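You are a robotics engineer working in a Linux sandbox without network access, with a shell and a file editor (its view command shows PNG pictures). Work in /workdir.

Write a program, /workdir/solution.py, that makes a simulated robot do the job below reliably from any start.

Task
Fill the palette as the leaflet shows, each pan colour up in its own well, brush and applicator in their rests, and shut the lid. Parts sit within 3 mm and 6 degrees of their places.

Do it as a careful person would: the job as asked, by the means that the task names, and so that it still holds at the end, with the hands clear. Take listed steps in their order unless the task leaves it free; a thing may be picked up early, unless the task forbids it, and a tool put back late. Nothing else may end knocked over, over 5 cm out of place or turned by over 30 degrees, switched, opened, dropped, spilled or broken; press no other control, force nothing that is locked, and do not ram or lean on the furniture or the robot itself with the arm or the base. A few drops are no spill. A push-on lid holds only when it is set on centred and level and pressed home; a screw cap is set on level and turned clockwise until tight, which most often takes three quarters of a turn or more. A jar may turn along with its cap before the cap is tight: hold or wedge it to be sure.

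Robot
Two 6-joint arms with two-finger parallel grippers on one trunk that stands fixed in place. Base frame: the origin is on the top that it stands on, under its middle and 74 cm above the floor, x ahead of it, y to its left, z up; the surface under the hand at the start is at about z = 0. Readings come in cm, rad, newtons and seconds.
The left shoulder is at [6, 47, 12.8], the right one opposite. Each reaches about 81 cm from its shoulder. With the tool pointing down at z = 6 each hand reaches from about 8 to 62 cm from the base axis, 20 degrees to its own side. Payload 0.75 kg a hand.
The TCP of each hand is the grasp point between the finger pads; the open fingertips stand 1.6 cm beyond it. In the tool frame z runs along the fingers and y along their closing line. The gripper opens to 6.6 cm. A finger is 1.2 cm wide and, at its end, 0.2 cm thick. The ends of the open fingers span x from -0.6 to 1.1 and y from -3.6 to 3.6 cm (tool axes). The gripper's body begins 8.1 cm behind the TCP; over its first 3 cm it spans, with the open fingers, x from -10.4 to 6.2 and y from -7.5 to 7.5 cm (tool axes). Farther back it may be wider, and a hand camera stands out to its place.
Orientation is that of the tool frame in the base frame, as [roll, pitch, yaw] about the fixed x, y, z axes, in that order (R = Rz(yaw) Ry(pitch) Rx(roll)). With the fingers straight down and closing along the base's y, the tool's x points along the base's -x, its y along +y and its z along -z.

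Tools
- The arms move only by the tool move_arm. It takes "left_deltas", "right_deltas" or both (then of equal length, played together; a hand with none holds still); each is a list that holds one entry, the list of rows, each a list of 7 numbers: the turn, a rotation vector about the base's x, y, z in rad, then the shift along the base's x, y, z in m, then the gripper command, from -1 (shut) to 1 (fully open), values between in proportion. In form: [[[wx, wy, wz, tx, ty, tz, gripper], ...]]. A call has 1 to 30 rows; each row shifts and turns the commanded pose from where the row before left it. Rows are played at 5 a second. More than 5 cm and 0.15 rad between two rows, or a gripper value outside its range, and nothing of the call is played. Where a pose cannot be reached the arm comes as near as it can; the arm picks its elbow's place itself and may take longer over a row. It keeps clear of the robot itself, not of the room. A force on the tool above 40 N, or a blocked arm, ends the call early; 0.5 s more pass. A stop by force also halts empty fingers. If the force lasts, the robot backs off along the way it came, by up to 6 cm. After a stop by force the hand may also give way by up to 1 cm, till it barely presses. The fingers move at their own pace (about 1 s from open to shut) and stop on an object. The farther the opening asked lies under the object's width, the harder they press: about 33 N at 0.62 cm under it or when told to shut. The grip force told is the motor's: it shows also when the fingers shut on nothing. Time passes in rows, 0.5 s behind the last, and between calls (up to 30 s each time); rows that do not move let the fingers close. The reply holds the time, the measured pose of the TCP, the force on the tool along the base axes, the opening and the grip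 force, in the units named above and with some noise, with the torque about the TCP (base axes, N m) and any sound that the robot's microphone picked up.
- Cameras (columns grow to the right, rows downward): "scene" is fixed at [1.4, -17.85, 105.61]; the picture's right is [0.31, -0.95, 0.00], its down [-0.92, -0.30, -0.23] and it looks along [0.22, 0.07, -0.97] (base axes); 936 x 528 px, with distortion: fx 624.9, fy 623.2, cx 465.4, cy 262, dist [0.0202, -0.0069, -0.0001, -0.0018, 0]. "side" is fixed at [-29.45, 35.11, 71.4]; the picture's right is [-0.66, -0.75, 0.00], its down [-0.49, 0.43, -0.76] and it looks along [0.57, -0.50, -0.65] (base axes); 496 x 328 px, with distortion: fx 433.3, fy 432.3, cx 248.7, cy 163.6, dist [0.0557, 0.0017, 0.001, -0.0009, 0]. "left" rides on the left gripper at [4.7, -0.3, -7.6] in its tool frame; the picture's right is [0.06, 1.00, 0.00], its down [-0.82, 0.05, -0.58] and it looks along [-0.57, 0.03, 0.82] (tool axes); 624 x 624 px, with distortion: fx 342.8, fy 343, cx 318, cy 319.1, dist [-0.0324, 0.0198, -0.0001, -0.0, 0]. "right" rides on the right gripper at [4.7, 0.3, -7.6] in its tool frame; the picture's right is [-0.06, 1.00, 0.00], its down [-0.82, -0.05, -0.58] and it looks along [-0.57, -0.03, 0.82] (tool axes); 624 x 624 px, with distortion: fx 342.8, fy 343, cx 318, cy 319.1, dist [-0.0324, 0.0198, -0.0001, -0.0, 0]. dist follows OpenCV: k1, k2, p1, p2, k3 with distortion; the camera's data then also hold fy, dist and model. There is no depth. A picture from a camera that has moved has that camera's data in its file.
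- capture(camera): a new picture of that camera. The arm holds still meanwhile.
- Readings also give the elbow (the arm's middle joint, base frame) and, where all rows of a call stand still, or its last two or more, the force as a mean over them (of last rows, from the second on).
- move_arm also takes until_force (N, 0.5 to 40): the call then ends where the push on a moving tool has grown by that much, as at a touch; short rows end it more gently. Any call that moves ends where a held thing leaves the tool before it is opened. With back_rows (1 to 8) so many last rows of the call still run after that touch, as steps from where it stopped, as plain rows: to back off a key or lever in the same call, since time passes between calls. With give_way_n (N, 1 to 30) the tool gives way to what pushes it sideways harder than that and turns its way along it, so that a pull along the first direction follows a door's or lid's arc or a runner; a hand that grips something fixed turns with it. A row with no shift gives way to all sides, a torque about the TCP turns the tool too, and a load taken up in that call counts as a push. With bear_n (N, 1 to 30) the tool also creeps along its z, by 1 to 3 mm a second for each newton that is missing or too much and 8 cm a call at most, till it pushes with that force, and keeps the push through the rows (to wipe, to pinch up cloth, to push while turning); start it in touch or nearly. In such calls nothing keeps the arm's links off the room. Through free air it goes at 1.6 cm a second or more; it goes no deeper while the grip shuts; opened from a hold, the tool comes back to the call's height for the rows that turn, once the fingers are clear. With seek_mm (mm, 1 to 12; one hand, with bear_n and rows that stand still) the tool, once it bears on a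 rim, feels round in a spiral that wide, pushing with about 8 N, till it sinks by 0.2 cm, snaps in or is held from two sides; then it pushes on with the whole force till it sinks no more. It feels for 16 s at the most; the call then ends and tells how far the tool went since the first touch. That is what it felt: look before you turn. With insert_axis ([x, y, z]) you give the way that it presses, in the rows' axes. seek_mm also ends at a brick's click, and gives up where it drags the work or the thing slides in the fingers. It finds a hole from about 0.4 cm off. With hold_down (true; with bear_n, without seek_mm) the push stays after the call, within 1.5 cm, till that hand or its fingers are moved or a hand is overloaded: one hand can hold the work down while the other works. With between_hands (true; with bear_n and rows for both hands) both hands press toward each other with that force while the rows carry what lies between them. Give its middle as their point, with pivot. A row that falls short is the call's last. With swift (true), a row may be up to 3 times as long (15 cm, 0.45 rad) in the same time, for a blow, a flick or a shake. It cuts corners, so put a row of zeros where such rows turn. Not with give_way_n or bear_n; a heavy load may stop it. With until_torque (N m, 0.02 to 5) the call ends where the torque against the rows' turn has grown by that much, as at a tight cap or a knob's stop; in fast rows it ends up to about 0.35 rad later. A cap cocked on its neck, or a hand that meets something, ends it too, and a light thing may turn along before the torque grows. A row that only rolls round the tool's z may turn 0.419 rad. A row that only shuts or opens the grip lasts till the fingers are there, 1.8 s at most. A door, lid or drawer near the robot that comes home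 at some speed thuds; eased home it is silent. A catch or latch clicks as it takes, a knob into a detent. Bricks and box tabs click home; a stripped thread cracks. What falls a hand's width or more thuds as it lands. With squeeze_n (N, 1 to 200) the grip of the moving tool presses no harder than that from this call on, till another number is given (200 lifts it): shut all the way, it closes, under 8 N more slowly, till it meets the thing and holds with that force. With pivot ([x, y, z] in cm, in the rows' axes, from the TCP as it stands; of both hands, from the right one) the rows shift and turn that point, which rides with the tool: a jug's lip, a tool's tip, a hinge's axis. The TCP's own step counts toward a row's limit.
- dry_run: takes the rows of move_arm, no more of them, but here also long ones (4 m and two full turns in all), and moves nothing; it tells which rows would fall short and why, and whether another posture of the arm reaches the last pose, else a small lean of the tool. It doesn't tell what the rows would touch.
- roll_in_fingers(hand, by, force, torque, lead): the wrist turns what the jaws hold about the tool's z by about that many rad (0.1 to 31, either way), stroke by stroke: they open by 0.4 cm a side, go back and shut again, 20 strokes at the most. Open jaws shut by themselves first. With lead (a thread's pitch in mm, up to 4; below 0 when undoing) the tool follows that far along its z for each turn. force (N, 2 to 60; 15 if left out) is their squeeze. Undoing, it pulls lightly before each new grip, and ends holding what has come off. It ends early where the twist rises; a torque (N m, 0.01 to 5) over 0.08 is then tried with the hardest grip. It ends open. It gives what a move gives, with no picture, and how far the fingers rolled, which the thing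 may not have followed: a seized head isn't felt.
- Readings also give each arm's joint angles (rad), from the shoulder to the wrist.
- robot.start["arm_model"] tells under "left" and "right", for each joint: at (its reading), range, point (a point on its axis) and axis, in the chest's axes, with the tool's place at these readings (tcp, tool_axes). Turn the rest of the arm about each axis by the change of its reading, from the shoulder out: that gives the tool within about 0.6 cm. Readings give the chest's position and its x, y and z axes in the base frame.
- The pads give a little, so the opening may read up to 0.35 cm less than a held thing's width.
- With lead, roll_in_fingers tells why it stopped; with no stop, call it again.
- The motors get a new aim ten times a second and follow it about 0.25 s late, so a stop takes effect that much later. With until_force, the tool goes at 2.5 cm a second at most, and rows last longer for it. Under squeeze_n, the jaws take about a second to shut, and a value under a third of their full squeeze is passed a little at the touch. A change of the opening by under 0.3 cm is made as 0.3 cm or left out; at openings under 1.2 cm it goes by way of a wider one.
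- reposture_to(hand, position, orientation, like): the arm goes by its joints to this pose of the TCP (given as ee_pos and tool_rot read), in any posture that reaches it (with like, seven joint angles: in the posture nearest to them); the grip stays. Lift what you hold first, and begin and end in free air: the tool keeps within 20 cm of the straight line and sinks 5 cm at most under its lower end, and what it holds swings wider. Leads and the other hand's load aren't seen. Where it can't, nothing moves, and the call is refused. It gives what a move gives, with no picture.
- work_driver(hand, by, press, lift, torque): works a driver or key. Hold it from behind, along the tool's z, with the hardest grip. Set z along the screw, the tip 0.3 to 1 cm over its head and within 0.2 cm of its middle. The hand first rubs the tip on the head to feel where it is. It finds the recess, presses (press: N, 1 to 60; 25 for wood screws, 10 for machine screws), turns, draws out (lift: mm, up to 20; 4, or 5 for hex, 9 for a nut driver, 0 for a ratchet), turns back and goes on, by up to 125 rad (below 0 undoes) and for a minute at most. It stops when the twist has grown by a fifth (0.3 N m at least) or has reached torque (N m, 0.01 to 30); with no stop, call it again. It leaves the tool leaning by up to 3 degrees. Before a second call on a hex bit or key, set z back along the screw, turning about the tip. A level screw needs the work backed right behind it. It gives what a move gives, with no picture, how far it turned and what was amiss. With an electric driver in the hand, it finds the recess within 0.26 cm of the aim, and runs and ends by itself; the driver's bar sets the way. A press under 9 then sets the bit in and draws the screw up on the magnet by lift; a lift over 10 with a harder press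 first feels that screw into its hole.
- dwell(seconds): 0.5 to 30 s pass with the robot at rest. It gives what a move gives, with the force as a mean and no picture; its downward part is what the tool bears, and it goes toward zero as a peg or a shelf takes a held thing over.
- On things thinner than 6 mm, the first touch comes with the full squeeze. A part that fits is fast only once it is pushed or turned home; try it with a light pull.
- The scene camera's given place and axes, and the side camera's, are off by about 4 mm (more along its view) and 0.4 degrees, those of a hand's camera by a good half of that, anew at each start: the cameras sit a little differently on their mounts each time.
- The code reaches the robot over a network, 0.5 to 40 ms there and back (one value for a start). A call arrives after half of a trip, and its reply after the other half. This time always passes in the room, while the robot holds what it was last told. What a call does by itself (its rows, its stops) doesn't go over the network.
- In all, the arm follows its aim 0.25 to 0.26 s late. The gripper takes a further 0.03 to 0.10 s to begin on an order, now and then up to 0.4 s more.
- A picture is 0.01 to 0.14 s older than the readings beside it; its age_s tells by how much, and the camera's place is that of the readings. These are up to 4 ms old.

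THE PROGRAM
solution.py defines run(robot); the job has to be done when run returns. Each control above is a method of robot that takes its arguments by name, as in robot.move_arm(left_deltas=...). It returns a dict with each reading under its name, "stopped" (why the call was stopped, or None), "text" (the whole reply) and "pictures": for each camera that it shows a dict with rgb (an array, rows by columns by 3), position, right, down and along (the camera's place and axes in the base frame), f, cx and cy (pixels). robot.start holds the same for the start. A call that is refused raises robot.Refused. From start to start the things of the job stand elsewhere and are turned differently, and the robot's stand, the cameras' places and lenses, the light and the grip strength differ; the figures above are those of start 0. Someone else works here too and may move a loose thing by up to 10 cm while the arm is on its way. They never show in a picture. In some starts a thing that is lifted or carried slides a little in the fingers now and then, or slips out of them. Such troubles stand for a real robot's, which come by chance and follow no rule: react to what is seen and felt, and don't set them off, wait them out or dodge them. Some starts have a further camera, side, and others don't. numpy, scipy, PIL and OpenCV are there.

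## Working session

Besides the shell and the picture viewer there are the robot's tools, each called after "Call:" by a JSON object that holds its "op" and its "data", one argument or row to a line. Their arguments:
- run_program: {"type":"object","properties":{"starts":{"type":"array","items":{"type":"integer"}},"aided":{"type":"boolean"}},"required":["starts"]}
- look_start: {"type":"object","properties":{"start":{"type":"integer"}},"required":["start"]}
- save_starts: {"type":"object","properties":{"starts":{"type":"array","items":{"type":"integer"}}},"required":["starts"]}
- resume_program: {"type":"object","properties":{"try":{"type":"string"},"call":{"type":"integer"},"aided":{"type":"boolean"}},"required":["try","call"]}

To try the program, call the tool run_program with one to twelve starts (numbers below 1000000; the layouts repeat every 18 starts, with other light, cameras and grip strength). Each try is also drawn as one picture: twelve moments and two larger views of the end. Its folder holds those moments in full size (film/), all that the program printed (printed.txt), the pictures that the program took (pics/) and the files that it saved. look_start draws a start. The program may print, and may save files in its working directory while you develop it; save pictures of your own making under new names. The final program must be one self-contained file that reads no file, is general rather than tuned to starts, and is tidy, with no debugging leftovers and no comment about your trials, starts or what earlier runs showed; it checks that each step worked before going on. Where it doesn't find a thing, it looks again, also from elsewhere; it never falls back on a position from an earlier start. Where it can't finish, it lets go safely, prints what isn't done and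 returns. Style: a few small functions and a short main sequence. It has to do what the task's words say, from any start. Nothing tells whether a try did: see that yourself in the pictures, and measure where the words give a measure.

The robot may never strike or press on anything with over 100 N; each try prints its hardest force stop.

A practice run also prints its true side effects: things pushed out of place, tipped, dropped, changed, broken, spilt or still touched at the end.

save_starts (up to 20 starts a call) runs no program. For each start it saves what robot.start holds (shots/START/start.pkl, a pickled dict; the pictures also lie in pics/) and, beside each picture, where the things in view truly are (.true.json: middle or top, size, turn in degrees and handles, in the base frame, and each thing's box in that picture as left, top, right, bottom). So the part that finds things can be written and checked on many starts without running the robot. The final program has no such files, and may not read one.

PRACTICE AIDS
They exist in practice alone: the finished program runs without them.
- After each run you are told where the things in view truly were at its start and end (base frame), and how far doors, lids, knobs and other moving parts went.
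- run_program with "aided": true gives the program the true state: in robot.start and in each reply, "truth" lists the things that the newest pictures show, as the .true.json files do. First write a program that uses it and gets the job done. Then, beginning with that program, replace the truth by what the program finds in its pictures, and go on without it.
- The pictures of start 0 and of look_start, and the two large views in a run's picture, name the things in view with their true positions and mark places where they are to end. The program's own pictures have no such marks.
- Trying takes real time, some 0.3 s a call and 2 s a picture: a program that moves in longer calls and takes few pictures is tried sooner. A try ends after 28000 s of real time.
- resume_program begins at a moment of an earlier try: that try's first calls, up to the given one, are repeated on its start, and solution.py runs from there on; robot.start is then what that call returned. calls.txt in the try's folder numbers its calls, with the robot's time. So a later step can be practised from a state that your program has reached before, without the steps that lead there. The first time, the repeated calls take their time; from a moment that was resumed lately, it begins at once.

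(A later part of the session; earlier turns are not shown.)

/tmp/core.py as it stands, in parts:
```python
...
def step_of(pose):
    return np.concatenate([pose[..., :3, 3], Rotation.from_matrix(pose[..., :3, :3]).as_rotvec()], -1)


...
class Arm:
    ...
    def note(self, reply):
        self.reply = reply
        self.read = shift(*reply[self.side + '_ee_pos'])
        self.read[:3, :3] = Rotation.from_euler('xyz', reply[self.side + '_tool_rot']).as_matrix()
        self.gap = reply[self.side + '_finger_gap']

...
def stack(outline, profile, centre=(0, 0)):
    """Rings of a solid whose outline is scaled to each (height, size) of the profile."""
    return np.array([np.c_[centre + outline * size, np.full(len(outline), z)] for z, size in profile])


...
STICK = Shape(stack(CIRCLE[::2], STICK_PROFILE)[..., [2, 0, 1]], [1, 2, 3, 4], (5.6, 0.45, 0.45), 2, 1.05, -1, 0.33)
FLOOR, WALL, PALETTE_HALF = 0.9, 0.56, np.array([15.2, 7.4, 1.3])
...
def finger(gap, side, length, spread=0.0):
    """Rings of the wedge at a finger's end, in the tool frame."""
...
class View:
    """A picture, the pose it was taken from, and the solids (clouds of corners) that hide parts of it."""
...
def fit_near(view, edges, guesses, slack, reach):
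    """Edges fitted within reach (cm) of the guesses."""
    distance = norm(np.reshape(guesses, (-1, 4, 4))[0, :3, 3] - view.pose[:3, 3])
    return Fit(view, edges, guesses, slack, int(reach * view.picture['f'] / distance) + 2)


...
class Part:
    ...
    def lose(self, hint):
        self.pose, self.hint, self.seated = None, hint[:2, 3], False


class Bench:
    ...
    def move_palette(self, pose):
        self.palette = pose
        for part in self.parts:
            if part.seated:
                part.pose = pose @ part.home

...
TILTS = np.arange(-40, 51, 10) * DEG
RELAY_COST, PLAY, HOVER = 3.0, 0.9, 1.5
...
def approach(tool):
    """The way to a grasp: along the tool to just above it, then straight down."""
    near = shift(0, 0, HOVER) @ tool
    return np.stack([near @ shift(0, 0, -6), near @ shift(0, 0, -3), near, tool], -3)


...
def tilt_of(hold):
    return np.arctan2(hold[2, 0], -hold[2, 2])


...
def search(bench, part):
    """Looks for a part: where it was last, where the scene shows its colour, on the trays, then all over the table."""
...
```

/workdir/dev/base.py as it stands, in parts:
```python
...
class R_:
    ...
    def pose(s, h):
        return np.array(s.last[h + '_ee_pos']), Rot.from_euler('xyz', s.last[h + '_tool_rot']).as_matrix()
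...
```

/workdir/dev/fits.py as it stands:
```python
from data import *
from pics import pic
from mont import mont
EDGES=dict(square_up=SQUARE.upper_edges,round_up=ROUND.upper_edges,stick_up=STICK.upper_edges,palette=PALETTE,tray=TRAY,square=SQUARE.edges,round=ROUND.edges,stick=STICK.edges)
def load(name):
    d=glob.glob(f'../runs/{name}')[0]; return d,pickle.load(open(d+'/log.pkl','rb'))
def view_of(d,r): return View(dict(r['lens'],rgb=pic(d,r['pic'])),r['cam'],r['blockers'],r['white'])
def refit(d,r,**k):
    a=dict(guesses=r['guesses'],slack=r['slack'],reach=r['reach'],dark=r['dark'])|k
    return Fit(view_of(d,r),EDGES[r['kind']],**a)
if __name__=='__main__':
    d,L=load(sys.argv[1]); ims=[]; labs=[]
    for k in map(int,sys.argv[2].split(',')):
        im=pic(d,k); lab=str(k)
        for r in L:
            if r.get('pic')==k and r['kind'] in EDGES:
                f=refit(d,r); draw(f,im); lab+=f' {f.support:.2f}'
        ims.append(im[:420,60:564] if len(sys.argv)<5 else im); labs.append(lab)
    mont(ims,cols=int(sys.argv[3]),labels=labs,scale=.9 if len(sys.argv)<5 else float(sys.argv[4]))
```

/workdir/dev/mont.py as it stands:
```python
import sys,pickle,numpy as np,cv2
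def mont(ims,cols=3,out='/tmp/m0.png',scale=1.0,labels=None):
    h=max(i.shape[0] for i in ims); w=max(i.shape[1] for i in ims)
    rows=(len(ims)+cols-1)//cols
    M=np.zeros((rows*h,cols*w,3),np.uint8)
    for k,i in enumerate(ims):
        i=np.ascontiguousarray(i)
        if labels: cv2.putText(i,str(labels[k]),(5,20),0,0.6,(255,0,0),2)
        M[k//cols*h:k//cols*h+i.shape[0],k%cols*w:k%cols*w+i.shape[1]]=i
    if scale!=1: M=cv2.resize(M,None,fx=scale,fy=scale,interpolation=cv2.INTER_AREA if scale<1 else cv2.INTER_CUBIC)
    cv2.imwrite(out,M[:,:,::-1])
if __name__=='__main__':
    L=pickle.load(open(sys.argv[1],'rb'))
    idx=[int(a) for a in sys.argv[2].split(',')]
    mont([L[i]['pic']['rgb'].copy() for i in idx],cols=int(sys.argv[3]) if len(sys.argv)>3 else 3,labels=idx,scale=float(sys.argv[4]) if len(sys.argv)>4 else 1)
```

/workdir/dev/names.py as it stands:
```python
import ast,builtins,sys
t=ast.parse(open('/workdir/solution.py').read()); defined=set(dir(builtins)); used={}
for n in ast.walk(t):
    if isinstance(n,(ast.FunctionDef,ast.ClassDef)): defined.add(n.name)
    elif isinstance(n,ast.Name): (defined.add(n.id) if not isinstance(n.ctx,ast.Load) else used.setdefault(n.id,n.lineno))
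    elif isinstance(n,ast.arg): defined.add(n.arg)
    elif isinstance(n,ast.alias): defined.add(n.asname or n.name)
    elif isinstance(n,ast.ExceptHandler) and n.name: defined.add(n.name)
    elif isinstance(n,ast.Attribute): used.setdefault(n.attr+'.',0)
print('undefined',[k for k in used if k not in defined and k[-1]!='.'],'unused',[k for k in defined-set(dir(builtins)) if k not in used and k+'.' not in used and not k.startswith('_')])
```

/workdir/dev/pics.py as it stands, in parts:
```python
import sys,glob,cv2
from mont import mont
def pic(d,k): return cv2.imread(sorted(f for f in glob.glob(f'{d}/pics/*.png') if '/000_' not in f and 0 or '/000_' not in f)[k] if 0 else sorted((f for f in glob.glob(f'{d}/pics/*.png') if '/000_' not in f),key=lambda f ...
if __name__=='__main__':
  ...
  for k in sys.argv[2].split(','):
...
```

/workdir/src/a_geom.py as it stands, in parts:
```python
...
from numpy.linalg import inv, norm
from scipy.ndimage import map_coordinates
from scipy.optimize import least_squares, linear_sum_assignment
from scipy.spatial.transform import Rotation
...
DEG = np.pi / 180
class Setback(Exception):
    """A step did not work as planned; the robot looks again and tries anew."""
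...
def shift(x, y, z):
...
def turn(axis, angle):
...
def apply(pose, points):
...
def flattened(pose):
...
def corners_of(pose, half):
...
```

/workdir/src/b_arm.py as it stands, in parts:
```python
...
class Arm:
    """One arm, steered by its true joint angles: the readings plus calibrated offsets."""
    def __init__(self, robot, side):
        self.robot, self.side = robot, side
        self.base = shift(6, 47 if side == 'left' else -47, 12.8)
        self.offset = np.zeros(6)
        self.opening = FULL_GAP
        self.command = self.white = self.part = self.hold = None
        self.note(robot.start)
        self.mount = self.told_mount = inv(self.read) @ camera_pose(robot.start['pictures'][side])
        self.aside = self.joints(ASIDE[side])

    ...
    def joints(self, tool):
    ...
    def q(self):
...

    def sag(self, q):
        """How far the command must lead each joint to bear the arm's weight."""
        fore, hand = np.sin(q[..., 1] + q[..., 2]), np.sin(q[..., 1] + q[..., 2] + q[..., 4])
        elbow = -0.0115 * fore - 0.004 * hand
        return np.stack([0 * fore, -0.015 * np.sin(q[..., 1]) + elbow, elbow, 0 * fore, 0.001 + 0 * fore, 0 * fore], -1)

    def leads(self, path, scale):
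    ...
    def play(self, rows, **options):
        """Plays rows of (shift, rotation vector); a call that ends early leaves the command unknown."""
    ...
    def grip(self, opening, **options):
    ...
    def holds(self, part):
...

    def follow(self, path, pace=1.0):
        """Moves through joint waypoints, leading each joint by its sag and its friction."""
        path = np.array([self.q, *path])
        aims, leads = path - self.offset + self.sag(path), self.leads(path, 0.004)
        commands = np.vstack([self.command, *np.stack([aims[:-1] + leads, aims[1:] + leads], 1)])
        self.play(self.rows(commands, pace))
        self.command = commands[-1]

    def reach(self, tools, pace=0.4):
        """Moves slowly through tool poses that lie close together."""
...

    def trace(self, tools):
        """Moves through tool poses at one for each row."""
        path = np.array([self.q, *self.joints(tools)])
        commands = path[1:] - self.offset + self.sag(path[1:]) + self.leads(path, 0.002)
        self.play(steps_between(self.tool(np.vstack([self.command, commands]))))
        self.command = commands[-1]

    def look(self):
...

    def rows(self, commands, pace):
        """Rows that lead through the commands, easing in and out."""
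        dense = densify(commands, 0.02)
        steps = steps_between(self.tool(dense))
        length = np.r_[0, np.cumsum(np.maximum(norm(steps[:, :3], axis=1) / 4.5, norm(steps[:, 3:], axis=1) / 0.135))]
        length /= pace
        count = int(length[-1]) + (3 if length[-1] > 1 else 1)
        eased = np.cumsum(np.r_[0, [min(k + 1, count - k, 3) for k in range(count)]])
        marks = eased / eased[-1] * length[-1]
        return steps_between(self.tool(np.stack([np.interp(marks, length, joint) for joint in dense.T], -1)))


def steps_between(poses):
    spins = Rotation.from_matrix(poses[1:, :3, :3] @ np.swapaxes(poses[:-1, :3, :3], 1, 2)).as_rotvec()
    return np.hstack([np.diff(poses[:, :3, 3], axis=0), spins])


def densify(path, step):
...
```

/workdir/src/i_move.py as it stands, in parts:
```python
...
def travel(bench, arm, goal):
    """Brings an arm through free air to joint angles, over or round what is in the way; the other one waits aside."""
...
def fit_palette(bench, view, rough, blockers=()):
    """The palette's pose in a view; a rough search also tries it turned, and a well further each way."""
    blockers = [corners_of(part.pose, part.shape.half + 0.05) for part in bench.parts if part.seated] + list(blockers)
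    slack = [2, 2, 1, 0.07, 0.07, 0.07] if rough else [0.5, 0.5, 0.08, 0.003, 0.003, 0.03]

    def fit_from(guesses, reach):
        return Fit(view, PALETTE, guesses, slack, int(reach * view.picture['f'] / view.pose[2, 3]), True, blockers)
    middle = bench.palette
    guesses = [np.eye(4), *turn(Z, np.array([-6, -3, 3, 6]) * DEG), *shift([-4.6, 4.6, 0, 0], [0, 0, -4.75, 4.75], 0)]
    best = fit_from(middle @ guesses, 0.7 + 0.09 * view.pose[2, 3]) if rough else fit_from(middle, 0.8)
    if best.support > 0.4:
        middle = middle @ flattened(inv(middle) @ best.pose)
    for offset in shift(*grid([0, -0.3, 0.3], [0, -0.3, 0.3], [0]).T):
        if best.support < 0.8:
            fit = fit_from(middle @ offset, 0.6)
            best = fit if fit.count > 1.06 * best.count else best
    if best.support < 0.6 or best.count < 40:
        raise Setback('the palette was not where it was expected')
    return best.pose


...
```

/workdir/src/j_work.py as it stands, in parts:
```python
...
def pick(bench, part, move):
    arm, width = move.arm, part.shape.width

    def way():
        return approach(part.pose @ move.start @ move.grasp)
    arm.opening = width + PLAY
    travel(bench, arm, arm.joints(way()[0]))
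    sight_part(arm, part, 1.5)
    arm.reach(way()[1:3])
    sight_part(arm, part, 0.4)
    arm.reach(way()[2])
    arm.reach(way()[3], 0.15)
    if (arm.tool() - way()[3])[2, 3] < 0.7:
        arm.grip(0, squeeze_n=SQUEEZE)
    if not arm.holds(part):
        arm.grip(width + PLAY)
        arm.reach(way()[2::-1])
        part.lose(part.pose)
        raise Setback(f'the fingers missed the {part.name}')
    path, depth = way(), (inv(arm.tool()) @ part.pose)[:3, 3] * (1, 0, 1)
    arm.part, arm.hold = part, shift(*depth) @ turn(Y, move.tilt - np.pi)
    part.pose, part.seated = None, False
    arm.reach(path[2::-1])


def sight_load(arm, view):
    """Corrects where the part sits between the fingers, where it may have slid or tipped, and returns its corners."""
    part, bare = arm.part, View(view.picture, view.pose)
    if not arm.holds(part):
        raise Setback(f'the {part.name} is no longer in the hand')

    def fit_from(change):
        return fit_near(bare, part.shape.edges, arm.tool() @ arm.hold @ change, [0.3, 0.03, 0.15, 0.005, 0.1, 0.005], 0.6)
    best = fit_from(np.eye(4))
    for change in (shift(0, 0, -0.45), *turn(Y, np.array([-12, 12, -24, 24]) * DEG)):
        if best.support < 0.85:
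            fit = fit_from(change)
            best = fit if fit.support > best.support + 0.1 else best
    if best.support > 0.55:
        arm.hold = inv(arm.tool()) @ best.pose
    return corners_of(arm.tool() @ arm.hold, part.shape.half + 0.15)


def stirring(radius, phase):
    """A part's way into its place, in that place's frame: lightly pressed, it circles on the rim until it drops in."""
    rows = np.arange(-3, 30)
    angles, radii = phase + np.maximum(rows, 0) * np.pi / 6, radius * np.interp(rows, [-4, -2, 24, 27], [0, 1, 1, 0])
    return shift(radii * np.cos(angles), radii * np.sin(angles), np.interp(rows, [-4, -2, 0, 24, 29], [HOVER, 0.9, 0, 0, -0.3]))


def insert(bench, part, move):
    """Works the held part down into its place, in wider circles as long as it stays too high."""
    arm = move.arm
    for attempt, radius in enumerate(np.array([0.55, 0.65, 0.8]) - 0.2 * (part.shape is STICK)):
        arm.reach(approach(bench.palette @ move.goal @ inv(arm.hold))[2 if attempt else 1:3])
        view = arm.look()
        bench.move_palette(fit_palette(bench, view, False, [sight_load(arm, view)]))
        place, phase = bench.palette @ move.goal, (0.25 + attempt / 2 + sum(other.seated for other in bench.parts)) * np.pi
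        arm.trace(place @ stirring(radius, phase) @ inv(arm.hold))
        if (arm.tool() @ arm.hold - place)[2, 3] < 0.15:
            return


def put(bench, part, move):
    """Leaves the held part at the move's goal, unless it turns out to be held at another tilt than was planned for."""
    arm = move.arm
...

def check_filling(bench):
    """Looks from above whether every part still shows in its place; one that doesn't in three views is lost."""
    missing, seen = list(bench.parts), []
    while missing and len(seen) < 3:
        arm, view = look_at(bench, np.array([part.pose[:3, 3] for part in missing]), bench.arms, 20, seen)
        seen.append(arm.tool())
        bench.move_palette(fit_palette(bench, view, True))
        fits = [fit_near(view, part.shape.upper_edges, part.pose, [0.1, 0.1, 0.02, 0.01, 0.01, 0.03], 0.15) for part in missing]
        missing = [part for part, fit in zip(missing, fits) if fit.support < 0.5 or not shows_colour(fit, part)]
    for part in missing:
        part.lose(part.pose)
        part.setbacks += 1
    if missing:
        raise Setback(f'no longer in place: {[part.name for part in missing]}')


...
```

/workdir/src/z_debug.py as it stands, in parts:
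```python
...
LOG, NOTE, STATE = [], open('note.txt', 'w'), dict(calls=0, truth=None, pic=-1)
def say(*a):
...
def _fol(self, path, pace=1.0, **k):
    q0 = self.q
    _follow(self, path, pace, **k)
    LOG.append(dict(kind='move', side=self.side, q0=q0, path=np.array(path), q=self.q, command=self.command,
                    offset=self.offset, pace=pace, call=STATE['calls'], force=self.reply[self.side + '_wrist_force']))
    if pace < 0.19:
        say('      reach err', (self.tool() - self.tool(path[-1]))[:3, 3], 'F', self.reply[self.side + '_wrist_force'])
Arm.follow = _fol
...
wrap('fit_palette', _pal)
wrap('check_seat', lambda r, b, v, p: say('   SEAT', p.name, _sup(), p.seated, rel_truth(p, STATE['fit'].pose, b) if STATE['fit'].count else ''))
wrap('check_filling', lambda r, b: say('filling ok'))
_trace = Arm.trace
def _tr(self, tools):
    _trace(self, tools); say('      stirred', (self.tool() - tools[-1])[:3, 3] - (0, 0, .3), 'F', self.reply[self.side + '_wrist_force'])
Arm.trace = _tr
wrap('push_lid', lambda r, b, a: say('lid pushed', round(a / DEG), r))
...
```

View /tmp/m0.png

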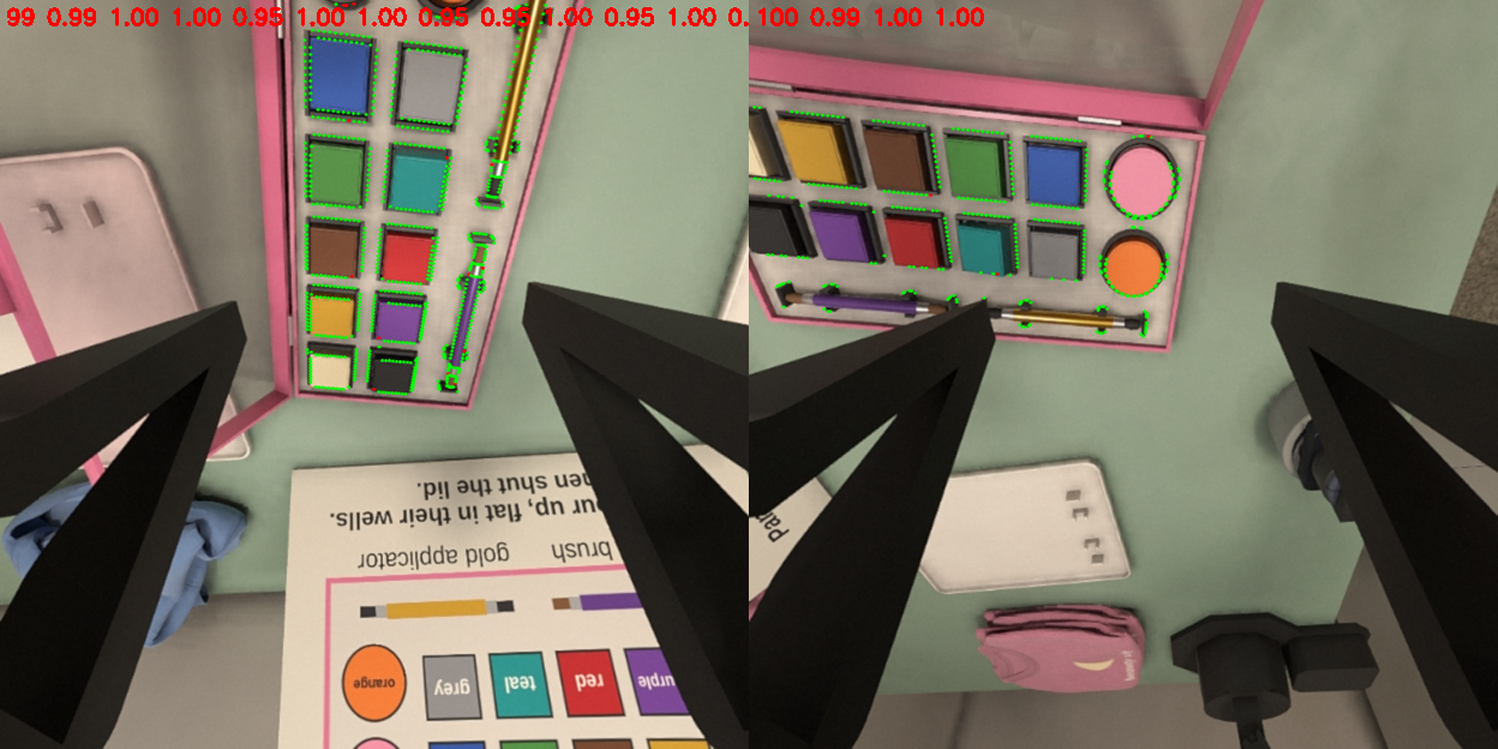

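```bash
cd /workdir; cat > dev/t17.py <<'E'
from fits import *
import re
ims=[];labs=[]
for a in sys.argv[1:]:
    run,ks=a.split(':'); d,L=load(run)
    for k in map(int,ks.split(',')):
        im=pic(d,k); ims.append(cv2.resize(im[170:390,200:430],None,fx=1.6,fy=1.6,interpolation=cv2.INTER_CUBIC)); labs.append(str(k))
mont(ims,cols=4,labels=labs,scale=1)
E
dev/pd t17.py 022_start5:68,53,73,21,61,78,88,32,65,66,67,93
```

```text
(no output)
```

View /tmp/m0.png

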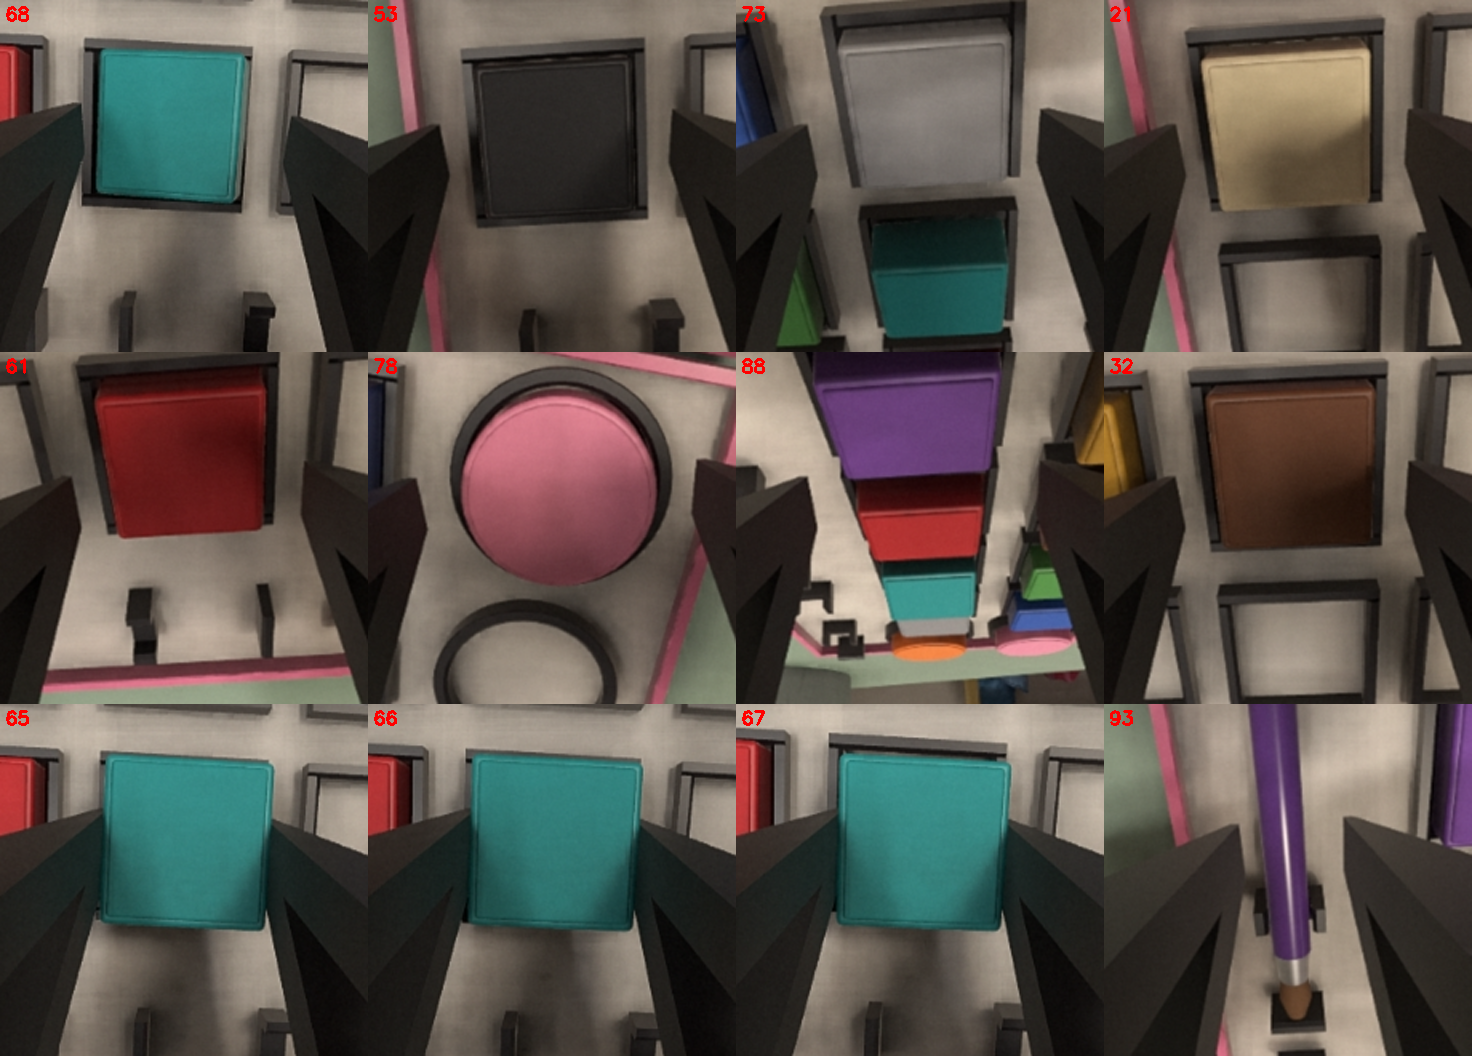

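```bash
cd /workdir; cat > dev/t18.py <<'E'
from fits import *
import re
rows=[]
for run in sys.argv[1:]:
    d,L=load(run); notes={int(l.split()[0][1:]):l for l in open(d+'/note.txt') if 'SEAT' in l}
    for r in L:
        if r['kind'] in('square_up','round_up') and r['slack'][0]==0.3 and r['pic'] in notes:
            v=view_of(d,r); g=r['guesses']; e=EDGES[r['kind']]
            f=fit_near(v,e,g,[.3,.3,.3,.15,.15,.05],.8)
            m=re.search(r'true \[(.*)\] tilt (\d+)',notes[r['pic']])
            if not m or not f.count: continue
            s=step_of(inv(g)@f.pose)*[1,1,1,57,57,57]
            print(run[-6:],r['pic'],r['part'].ljust(7),'OUT' if float(m[1].split()[2])>.12 else '   ',m[2].rjust(3),'%.2f'%f.support,s,'tilt %.0f'%norm(s[3:5]))
E
dev/pd t18.py 022_start5 022_start3 022_start4
```

```text
start5 21 cream         0 0.97 [-0.01  0.    0.02 -0.37  1.55 -0.25] tilt 2
start5 26 gold          0 1.00 [ 0.04 -0.02 -0.03  0.38 -0.49 -0.37] tilt 1
start5 32 brown         0 1.00 [-0.03  0.05 -0.01  0.85 -0.18 -0.15] tilt 1
start5 40 green         0 1.00 [-0.02 -0.01  0.    0.38  0.17 -0.08] tilt 0
start5 48 blue          0 1.00 [-0.06  0.04 -0.01 -0.1  -0.02  0.11] tilt 0
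start5 53 black         0 0.94 [ 0.1   0.    0.31 -0.19  0.9  -0.11] tilt 1
start5 61 red           0 1.00 [-0.05  0.01  0.    0.06  0.69 -0.16] tilt 1
start5 68 teal    OUT  12 1.00 [-0.    0.16  0.26  8.58 -1.37 -0.19] tilt 9
start5 73 grey          0 1.00 [-0.06 -0.05 -0.08 -0.98  0.67 -0.08] tilt 1
start5 78 pink          0 1.00 [-0.   -0.08  0.16  1.24  0.68 -0.34] tilt 1
start5 83 orange        0 1.00 [ 0.09 -0.03 -0.07 -2.25 -1.26  0.02] tilt 3
start5 88 purple        0 0.93 [-0.27 -0.02  0.14  0.03  1.14  0.21] tilt 1
start3 17 cream   OUT  12 1.00 [-0.23  0.03  0.36  1.95  8.8   1.48] tilt 9
start3 22 brown         0 1.00 [-0.01 -0.04  0.08 -0.8  -0.21 -0.21] tilt 1
start3 28 green         0 0.97 [-0.   -0.05  0.04 -0.11  1.55 -0.17] tilt 2
start3 33 black         0 1.00 [-0.37 -0.13  0.61  0.41  9.87  0.29] tilt 10
start3 38 purple        0 0.93 [-0.12  0.03  0.1  -0.45  3.72 -0.44] tilt 4
start3 45 red           0 1.00 [-0.11 -0.01  0.12  0.17  1.45  0.14] tilt 1
start3 55 teal    OUT   0 1.00 [ 0.45 -0.44  0.55  0.34  0.49 -0.44] tilt 1
start3 61 teal          0 1.00 [-0.14  0.03  0.13  0.41  2.06 -0.13] tilt 2
start3 66 grey          0 0.97 [-0.09  0.07  0.15  5.6   0.44 -0.05] tilt 6
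start3 71 pink          0 0.95 [ -0.05  -0.     0.24  -8.37 -12.86  -0.1 ] tilt 15
start3 78 orange        0 1.00 [-0.03  0.04 -0.1  -1.48  0.55 -0.22] tilt 2
start3 103 gold          0 1.00 [-0.05  0.05 -0.03  0.52 -0.1   0.09] tilt 1
start3 117 blue          0 0.90 [-0.09 -0.03  0.14  1.02  1.49 -0.09] tilt 2
start4 18 cream         0 1.00 [-0.08  0.   -0.03 -1.63  1.82 -0.35] tilt 2
start4 23 gold          0 1.00 [-0.07 -0.04 -0.05 -0.98  0.89 -0.1 ] tilt 1
start4 28 brown         0 1.00 [-0.17  0.03  0.31  0.19 -0.07  0.01] tilt 0
start4 36 green         0 0.89 [-0.17 -0.02  0.26 -5.22 -6.95 -0.  ] tilt 9
start4 46 blue    OUT   0 1.00 [-0.13 -0.67  0.06  1.77 -1.   -0.09] tilt 2
start4 54 blue          0 0.93 [-0.08  0.08  0.04  0.68 -3.    0.25] tilt 3
start4 62 black   OUT  13 0.97 [-0.36 -0.19  0.23 -4.57  4.64 -1.9 ] tilt 7
start4 71 black   OUT  14 0.86 [-0.64  0.01  0.59  0.54 20.09  0.13] tilt 20
start4 78 black         0 0.93 [-0.22 -0.15  0.21 -0.65  4.63 -0.66] tilt 5
start4 85 purple        0 1.00 [-0.01  0.06 -0.05  0.11  0.35  0.16] tilt 0
start4 92 red           0 0.97 [ 0.09 -0.02  0.11 -2.02 -8.33  0.34] tilt 9
start4 99 teal          0 0.92 [-0.12  0.01  0.28 -1.84  5.85 -0.4 ] tilt 6
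start4 106 grey          0 0.97 [-0.11 -0.02  0.01  0.7  -0.67  0.17] tilt 1
start4 113 pink          0 1.00 [ 0.    0.07  0.    0.22 -0.83 -0.08] tilt 1
start4 123 orange  OUT  15 1.00 [-0.14  0.45  0.37 12.27  3.84 -0.03] tilt 13
start4 131 orange  OUT  10 0.82 [ 0.45 -0.19  0.72 -1.67  0.43  0.04] tilt 2
start4 137 orange        0 1.00 [-0.    0.01 -0.07 -0.32 -0.67 -0.11] tilt 1
```

```bash
cd /workdir; python dev/sum.py 022_start3 022_start4 | cut -c1-190
```

```text
== 022_start3

p10 cream r-10 c2.1 z0.22 z0.49 z0.45 |p17 0.93/27 T  [0.07 0.08 0.01] true [-0.04 0.2 0.3 ] tilt 12 yaw 2
p17 brown r-10 c2.0 z0.09 |p22 1.00/29 T  [-0.03 -0.01 0.03] true [-0.05 0.03 -0. ] tilt 0 yaw 0
p22 green l0 c3.3 z0.17 z0.11 |p28 0.97/28 T  [-0.05 -0. 0.02] true [-0.06 -0.11 -0. ] tilt 0 yaw 1
p28 black r0 c1.5 z0.09 |p33 0.66/25 T  [-0.24 0.05 -0. ] true [-0.07 -0.07 -0. ] tilt 0 yaw 0
p33 purple r0 c1.7 z-0.06 |p38 0.72/30 T  [0.01 -0.03 0.01] true [0.05 -0.03 -0. ] tilt 0 yaw 0
p38 red l10 c3.2 z0.3 z0.37 z0.42 |p45 1.00/38 T  [-0.01 0.05 0.04] true [0.09 -0.02 -0. ] tilt 0 yaw 0
p45 teal l-20 c8.1 relay
p48 teal l10 c2.5 z0.24 z0.21 z0.58 |p55 0.62/25 F  [-0.34 -0.82 0.07] true [-0.43 -0.51 0.6 ] tilt 0 yaw 0 ! the teal does not sit in its place
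p56 teal r0 c2.2 z-0.04 |p61 0.93/33 T  [0.06 -0.01 -0.02] true [-0.02 -0.09 -0. ] tilt 0 yaw 0
p61 grey r0 c1.8 z-0.01 |p66 0.90/33 T  [0.06 -0.02 0.02] true [0.01 -0.03 -0. ] tilt 0 yaw 0
p66 pink r-10 c2.2 z0.01 |p71 0.71/30 T  [0.06 -0.02 0.03] true [-0.04 0.02 -0. ] tilt 0 yaw 18
p71 orange l-20 c4.9 z0.31 z0.18 z0.18 |p78 1.00/56 T  [0.02 -0.05 -0.09] true [-0.01 -0.08 -0. ] tilt 0 yaw -32
p78 brush r0 c2.3 ! the palette was not where it was expected
p83 brush r0 c1.2 z-0.17 |p86 0.81/88 T  [-0.07 0.05 -0.09] true [-0.05 -0.03 0.05] tilt 13 yaw 0
p86 applicator l-20 c14.1 relay
p89 applicator r20 c7.6 z-0.09 |p94 0.86/84 T  [0.15 0.07 -0.05] true [0.18 0.03 -0.05] tilt 45 yaw 0 <lid pushed 97 13.065669459016165>
p94 gold l-40 cinf
p95 gold l-20 c25.8 relay
p98 gold r-20 c5.6 z0.05 |p103 1.00/36 T  [0.04 0.05 -0.02] true [0.03 0.03 -0. ] tilt 0 yaw 0
p103 blue l-40 cinf
p104 blue l-40 cinf
p105 blue l-40 c32.3 relay
p108 blue l20 c13.9 relay ! no free way was found for the left arm
p111 blue l20 c13.1 relay
p112 blue r-20 c5.3 z0.06 |p117 1.00/36 T  [-0.04 0.05 0.03] true [-0.02 -0.03 -0. ] tilt 0 yaw -1 <filling ok> <lid pushed 0 3.375000268339048> <end real 1331s>
== 022_start4

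p11 cream r-10 c3.1 z0.26 z0.2 z0.26 |p18 1.00/29 T  [0.02 0.09 -0. ] true [0.05 0.15 -0. ] tilt 0 yaw 0
p18 gold r-20 c3.1 z0.09 |p23 1.00/36 T  [-0.03 0.06 -0.03] true [-0.02 0.02 -0. ] tilt 0 yaw 0
p23 brown r-20 c4.6 z-0.16 |p28 0.97/28 T  [-0.03 0.07 0. ] true [-0.07 -0.05 -0. ] tilt 0 yaw 0
p28 green l0 c5.8 relay
p31 green r-10 c2.0 z0.12 |p36 0.86/25 T  [-0.03 0.04 0. ] true [-0.04 0.02 -0. ] tilt 0 yaw 0
p36 blue r-20 c6.2
p41 blue r-10 c1.8 z0.43 z0.3 z0.29 |p46 0.93/27 F  [-0.69 0.12 0.01] true [-0.54 0.22 0.6 ] tilt 0 yaw -1 ! the blue does not sit in its place
p47 blue r-10 c5.8 z0.29 z0.4 z0.34 |p54 0.97/28 T  [0.07 0.07 0.01] true [0.01 -0.12 -0. ] tilt 0 yaw 0
p54 black r-10 c1.8
p59 black r-20 c1.4 z0.06 |p62 0.89/32 F  [-0.21 0.28 -0.01] true [-0.08 0.15 0.3 ] tilt 13 yaw 0 ! the black does not sit in its place
p63 black r-10 c1.8
p68 black r-20 c1.4 z0.13 |p71 0.94/34 F  [0.07 0.45 -0.02] true [-0. 0.57 0.3 ] tilt 14 yaw 0 ! the black does not sit in its place
p72 black r-10 c1.8
p75 black r0 c1.2 z-0.03 |p78 0.62/26 T  [-0.19 0.03 0.01] true [-0.04 -0.15 -0. ] tilt 0 yaw 1
p78 purple r0 c2.1 z0.33 z0.38 z0.38 |p85 1.00/38 T  [0.02 -0.06 -0.04] true [-0. -0.16 -0. ] tilt 0 yaw 0
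p85 red l-30 c6.1 z0.24 z0.19 z0.2 |p92 1.00/29 T  [-0.03 0.02 -0.02] true [0. 0.03 -0. ] tilt 0 yaw -1
p92 teal r-30 c5.2 z0.19 z0.32 z0.33 |p99 1.00/36 T  [-0.04 0.08 0.02] true [-0.06 -0.1 -0. ] tilt 0 yaw 0
p99 grey r0 c2.0 z0.24 z0.23 z0.27 |p106 0.97/28 T  [0.1 0.02 -0. ] true [0.09 -0.09 -0. ] tilt 0 yaw 0
p106 pink r-10 c2.3 z0.2 z0.3 z0.41 |p113 1.00/40 T  [0.07 0.02 0. ] true [0.08 -0.1 -0. ] tilt 0 yaw 43
p113 orange l0 c5.0 relay
p116 orange r-10 c1.7 z0.26 z0.23 z-0.03 |p123 0.58/28 F  [0.31 0.22 0.01] true [0.41 0.16 0.5 ] tilt 15 yaw 4 ! the orange does not sit in its place
p124 orange r-10 c2.3 z0.4 z0.14 z0.34 |p131 0.46/18 F  [0.08 -0.77 0.02] true [0.34 0.26 1.5 ] tilt 10 yaw 8 ! the orange does not sit in its place
p132 orange r-10 c2.2 z-0.07 |p137 1.00/46 T  [0.01 0.01 -0.05] true [-0.02 -0.01 -0. ] tilt 0 yaw -2
p137 brush r0 c2.5 z-0.03 |p142 0.87/88 T  [-0.06 0.03 -0.02] true [-0.1 -0.02 0.05] tilt 19 yaw 0
p142 applicator r-20 c3.1 z-0.06 |p147 0.81/88 T  [0.14 -0.02 0.04] true [0.12 -0.05 -0.05] tilt 9 yaw 0 <filling ok> <!! move_arm None thud> <lid pushed 0 3.2983531147719924> <end real 1680
```

```bash
cd /workdir; cp -r src /tmp/src_bak_ctx6; python - <<'E'
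import re
def sub(f,a,b):
    s=open(f).read(); assert s.count(a)==1,(f,a,s.count(a)); open(f,'w').write(s.replace(a,b))
sub('src/a_geom.py',"from scipy.ndimage import map_coordinates\n","")
f='src/b_arm.py'
sub(f,"        self.offset = np.zeros(6)\n","        self.offset, self.shortfall = np.zeros(6), np.zeros(6)\n")
sub(f,'''    def sag(self, q):
        """How far the command must lead each joint to bear the arm's weight."""
        fore, hand = np.sin(q[..., 1] + q[..., 2]), np.sin(q[..., 1] + q[..., 2] + q[..., 4])
        elbow = -0.0115 * fore - 0.004 * hand
        return np.stack([0 * fore, -0.015 * np.sin(q[..., 1]) + elbow, elbow, 0 * fore, 0.001 + 0 * fore, 0 * fore], -1)
''','''    def aims(self, path):
        """The commands that hold the joints at the waypoints against the arm's weight."""
        upper, fore, hand = np.sin(np.cumsum(path[:, [1, 2, 4]], 1)).T
        sag = np.outer(0.015 * upper, [0, 1, 0, 0, 0, 0]) + np.outer(0.0115 * fore + 0.004 * hand, [0, 1, 1, 0, 0, 0])
        return path - self.offset + self.shortfall - sag
''')
sub(f,'''        """Moves through joint waypoints, leading each joint by its sag and its friction."""
        path = np.array([self.q, *path])
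        aims, leads = path - self.offset + self.sag(path), self.leads(path, 0.004)
        commands = np.vstack([self.command, *np.stack([aims[:-1] + leads, aims[1:] + leads], 1)])
        self.play(self.rows(commands, pace))
        self.command = commands[-1]
''','''        """Moves through joint waypoints. Brisk moves are in free air, so what they fall short by is learnt."""
        path = np.array([self.q, *path])
        aims, leads = self.aims(path), self.leads(path, 0.004)
        self.steer(np.vstack(np.stack([aims[:-1] + leads, aims[1:] + leads], 1)), pace)
        if pace >= 0.4:
            self.shortfall += 0.15 * np.clip(path[-1] - self.q, -0.015, 0.015)
''')
sub(f,'''    def trace(self, tools):
        """Moves through tool poses at one for each row."""
        path = np.array([self.q, *self.joints(tools)])
        commands = path[1:] - self.offset + self.sag(path[1:]) + self.leads(path, 0.002)
        self.play(steps_between(self.tool(np.vstack([self.command, commands]))))
        self.command = commands[-1]
''','''    def creep(self, tool):
        """Goes on to a tool pose just ahead, by what the readings show to be left of the way."""
        self.steer([self.command + self.joints(tool) - self.q], 0.15)

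    def trace(self, tools):
        """Moves to the first of the tool poses, then through the others at one for each row."""
        path = np.array([self.q, *self.joints(tools)])
        commands = self.aims(path[1:]) + self.leads(path, 0.002)
        self.steer(commands[:1], 0.2)
        self.play(steps_between(self.tool(commands)))
        self.command = commands[-1]
''')
s=open(f).read()
i=s.index('    def rows(self, commands, pace):'); j=s.index('\n\ndef steps_between')
s=s[:i].rstrip()+'\n'+s[j:]
s=s.replace('''    def follow(self, path''','''    def steer(self, commands, pace):
        """Leads the command through joint waypoints, easing in and out."""
        dense = densify(np.array([self.command, *commands]), 0.02)
        steps = steps_between(self.tool(dense))
        lengths = np.maximum(norm(steps[:, :3], axis=1) / 4.5, norm(steps[:, 3:], axis=1) / 0.135) / pace
        length = np.r_[0, np.cumsum(lengths)]
        count = int(length[-1]) + (3 if length[-1] > 1 else 1)
        eased = np.cumsum(np.r_[0, [min(k + 1, count - k, 3) for k in range(count)]])
        marks = eased / eased[-1] * length[-1]
        self.play(steps_between(self.tool(np.stack([np.interp(marks, length, joint) for joint in dense.T], -1))))
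        self.command = dense[-1]

    def follow(self, path''')
open(f,'w').write(s)

f='src/i_move.py'
sub(f,'''    """The palette's pose in a view; a rough search also tries it turned, and a well further each way."""
    blockers = [corners_of(part.pose, part.shape.half + 0.05) for part in bench.parts if part.seated] + list(blockers)
''','''    """The palette's pose in a view; a rough search also tries it turned and, while it is empty, a well further each way."""
    seated = [corners_of(part.pose, part.shape.half + 0.05) for part in bench.parts if part.seated]
''')
sub(f,"view.pose[2, 3]), True, blockers)","view.pose[2, 3]), True, [*seated, *blockers])")
sub(f,'''    middle = bench.palette
    guesses = [np.eye(4), *turn(Z, np.array([-6, -3, 3, 6]) * DEG), *shift([-4.6, 4.6, 0, 0], [0, 0, -4.75, 4.75], 0)]
''','''    middle, guesses = bench.palette, list(turn(Z, np.array([0, -6, -3, 3, 6]) * DEG))
    if not seated:
        guesses += list(shift([-4.6, 4.6, 0, 0], [0, 0, -4.75, 4.75], 0))
''')

f='src/j_work.py'
sub(f,'''    arm.reach(way()[3], 0.15)
''','''    arm.reach(shift(0, 0, 0.6) @ way()[3], 0.15)
    arm.creep(way()[3])
''')
s=open(f).read()
i=s.index('def sight_load'); j=s.index('def check_filling')
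s=s[:i]+'''def sight_load(arm, view):
    """Corrects where the part sits between the fingers, where it may have slid or tipped, and returns its corners."""
    part, bare = arm.part, View(view.picture, view.pose)
    if not arm.holds(part):
        raise Setback(f'the {part.name} is no longer in the hand')
    slack = [0.3, 0.03, 0.15, 0.005, 0.1 if part.askew or part.shape is STICK else 0.015, 0.005]
    held, slid = (fit_near(bare, part.shape.edges, arm.tool() @ arm.hold @ shift(0, 0, z), slack, 0.6) for z in (0, -0.45))
    fit = slid if slid.support > held.support + 0.15 else held
    if fit.support > 0.55:
        arm.hold = inv(arm.tool()) @ fit.pose
    return corners_of(arm.tool() @ arm.hold, part.shape.half + 0.15)


def stirring(radius, phase):
    """A part's way into its place, in that place's frame: lightly pressed, it circles on the rim until it drops in."""
    rows = np.arange(-2, 28)
    angles, radii = phase + np.maximum(rows, 0) * np.pi / 6, radius * np.interp(rows, [24, 27], [1, 0])
    return shift(radii * np.cos(angles), radii * np.sin(angles), np.interp(rows, [-2, 0], [0.9, 0]))


def insert(bench, part, move):
    """Works the held part into its place, in wider circles while it stays too high, and tells whether it sank.

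    It has sunk when it is down on the floor or the fingertips are down on the walls.
    """
    arm = move.arm
    for attempt, radius in enumerate(np.array([0.55, 0.65, 0.8]) - 0.2 * (part.shape is STICK)):
        arm.reach(approach(bench.palette @ move.goal @ inv(arm.hold))[2 if attempt else 1:3])
        view = arm.look()
        bench.move_palette(fit_palette(bench, view, False, [sight_load(arm, view)]))
        place, phase = bench.palette @ move.goal, (0.25 + attempt / 2 + sum(other.seated for other in bench.parts)) * np.pi
        arm.trace(place @ stirring(radius, phase) @ inv(arm.hold))
        arm.reach(shift(0, 0, -0.25) @ place @ inv(arm.hold), 0.15)
        tool = inv(place) @ arm.tool()
        tips = apply(tool, finger(arm.gap, 1, 0)[0])[:, 2].min() + part.shape.seat
        if min((tool @ arm.hold)[2, 3], tips - WALL) < 0.15:
            return True
    return False


def put(bench, part, move):
    """Leaves the held part at the move's goal, unless it turns out to be held at another tilt than was planned for."""
    arm = move.arm

    def way():
        return approach((bench.palette @ move.goal if move.home else move.goal) @ inv(arm.hold))
    travel(bench, arm, arm.joints(way()[0]))
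    view = arm.look()
    load = sight_load(arm, view)
    if abs(np.clip(tilt_of(arm.hold), TILTS[0], TILTS[-1]) - move.tilt) > 8 * DEG:
        return
    if move.home:
        bench.move_palette(fit_palette(bench, view, True, [load]))
        sank = insert(bench, part, move)
    else:
        arm.reach(way()[1:3])
        arm.reach(shift(0, 0, -0.15) @ way()[3], 0.1)
    arm.reach(arm.tool(), 0.2)
    retreat = approach(arm.tool())
    part.pose, part.askew, arm.part = way()[3] @ arm.hold, move.home, None
    arm.grip(part.shape.width + PLAY)
    arm.reach(retreat[2], 0.2)
    if move.home:
        check_seat(bench, arm.look(), part, sank)
    arm.reach(retreat[1::-1])
    if move.home and not part.seated:
        raise Setback(f'the {part.name} does not sit in its place')


def check_seat(bench, view, part, sank):
    """Decides from close by whether a part is in its place; if it wasn't felt to sink, it must also show low and level."""
    with suppress(Setback):
        place = inv(bench.palette) @ part.pose
        bench.move_palette(fit_palette(bench, view, False, [corners_of(part.pose, part.shape.half + 0.3)]))
        part.pose = bench.palette @ place
    slack = [0.3, 0.3, 0.05, 0.01, 0.01, 0.05] if sank else [0.3, 0.3, 0.3, 0.15, 0.15, 0.05]
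    fit = fit_near(view, part.shape.upper_edges, part.pose, slack, 0.8)
    if fit.support < 0.35:
        return part.lose(part.pose)
    off = np.abs(step_of(inv(part.pose) @ fit.pose))[:5] / (1 + 0.1 * part.setbacks)
    part.seated = bool(all(off < ((0.45, 0.25, 0.3, np.inf, 0.06) if part.shape is STICK else (0.2, 0.28, 0.2, 0.08, 0.08))))
    if not part.seated:
        part.pose = shift(0, 0, part.pose[2, 3] + 0.25) @ flattened(fit.pose)


'''+s[j:]
open(f,'w').write(s)

f='src/z_debug.py'
sub(f,"lambda r, b, v, p: say('   SEAT'","lambda r, b, v, p, sank: say('   SEAT'")
sub(f,'''    _trace(self, tools); say('      stirred', (self.tool() - tools[-1])[:3, 3] - (0, 0, .3), 'F', self.reply[self.side + '_wrist_force'])
Arm.trace = _tr''','''    _trace(self, tools); say('      circled', (self.tool() - tools[-1])[:3, 3], 'F', self.reply[self.side + '_wrist_force'])
    STATE['goal'] = tools[-1]
Arm.trace = _tr
_creep = Arm.creep
def _cr(self, tool):
    _creep(self, tool); say('      crept', (self.tool() - tool)[:3, 3], 'F', self.reply[self.side + '_wrist_force'], 'shortfall', self.shortfall * 1000)
Arm.creep = _cr''')
sub(f,'''    if pace < 0.19:
''','''    if STATE.get('goal') is not None:
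        say('      stirred', (self.tool() - STATE.pop('goal'))[:3, 3], 'F', self.reply[self.side + '_wrist_force'])
    elif pace < 0.19:
''')
E
grep -n "sag\|\.rows(" src/*.py; dev/build; python dev/names.py
```

```text
src/b_arm.py:59:        sag = np.outer(0.015 * upper, [0, 1, 0, 0, 0, 0]) + np.outer(0.0115 * fore + 0.004 * hand, [0, 1, 1, 0, 0, 0])
src/b_arm.py:60:        return path - self.offset + self.shortfall - sag
src/i_move.py:147:        raise Setback('the views of the palette disagree')
1531 solution.py
undefined [] unused []
```

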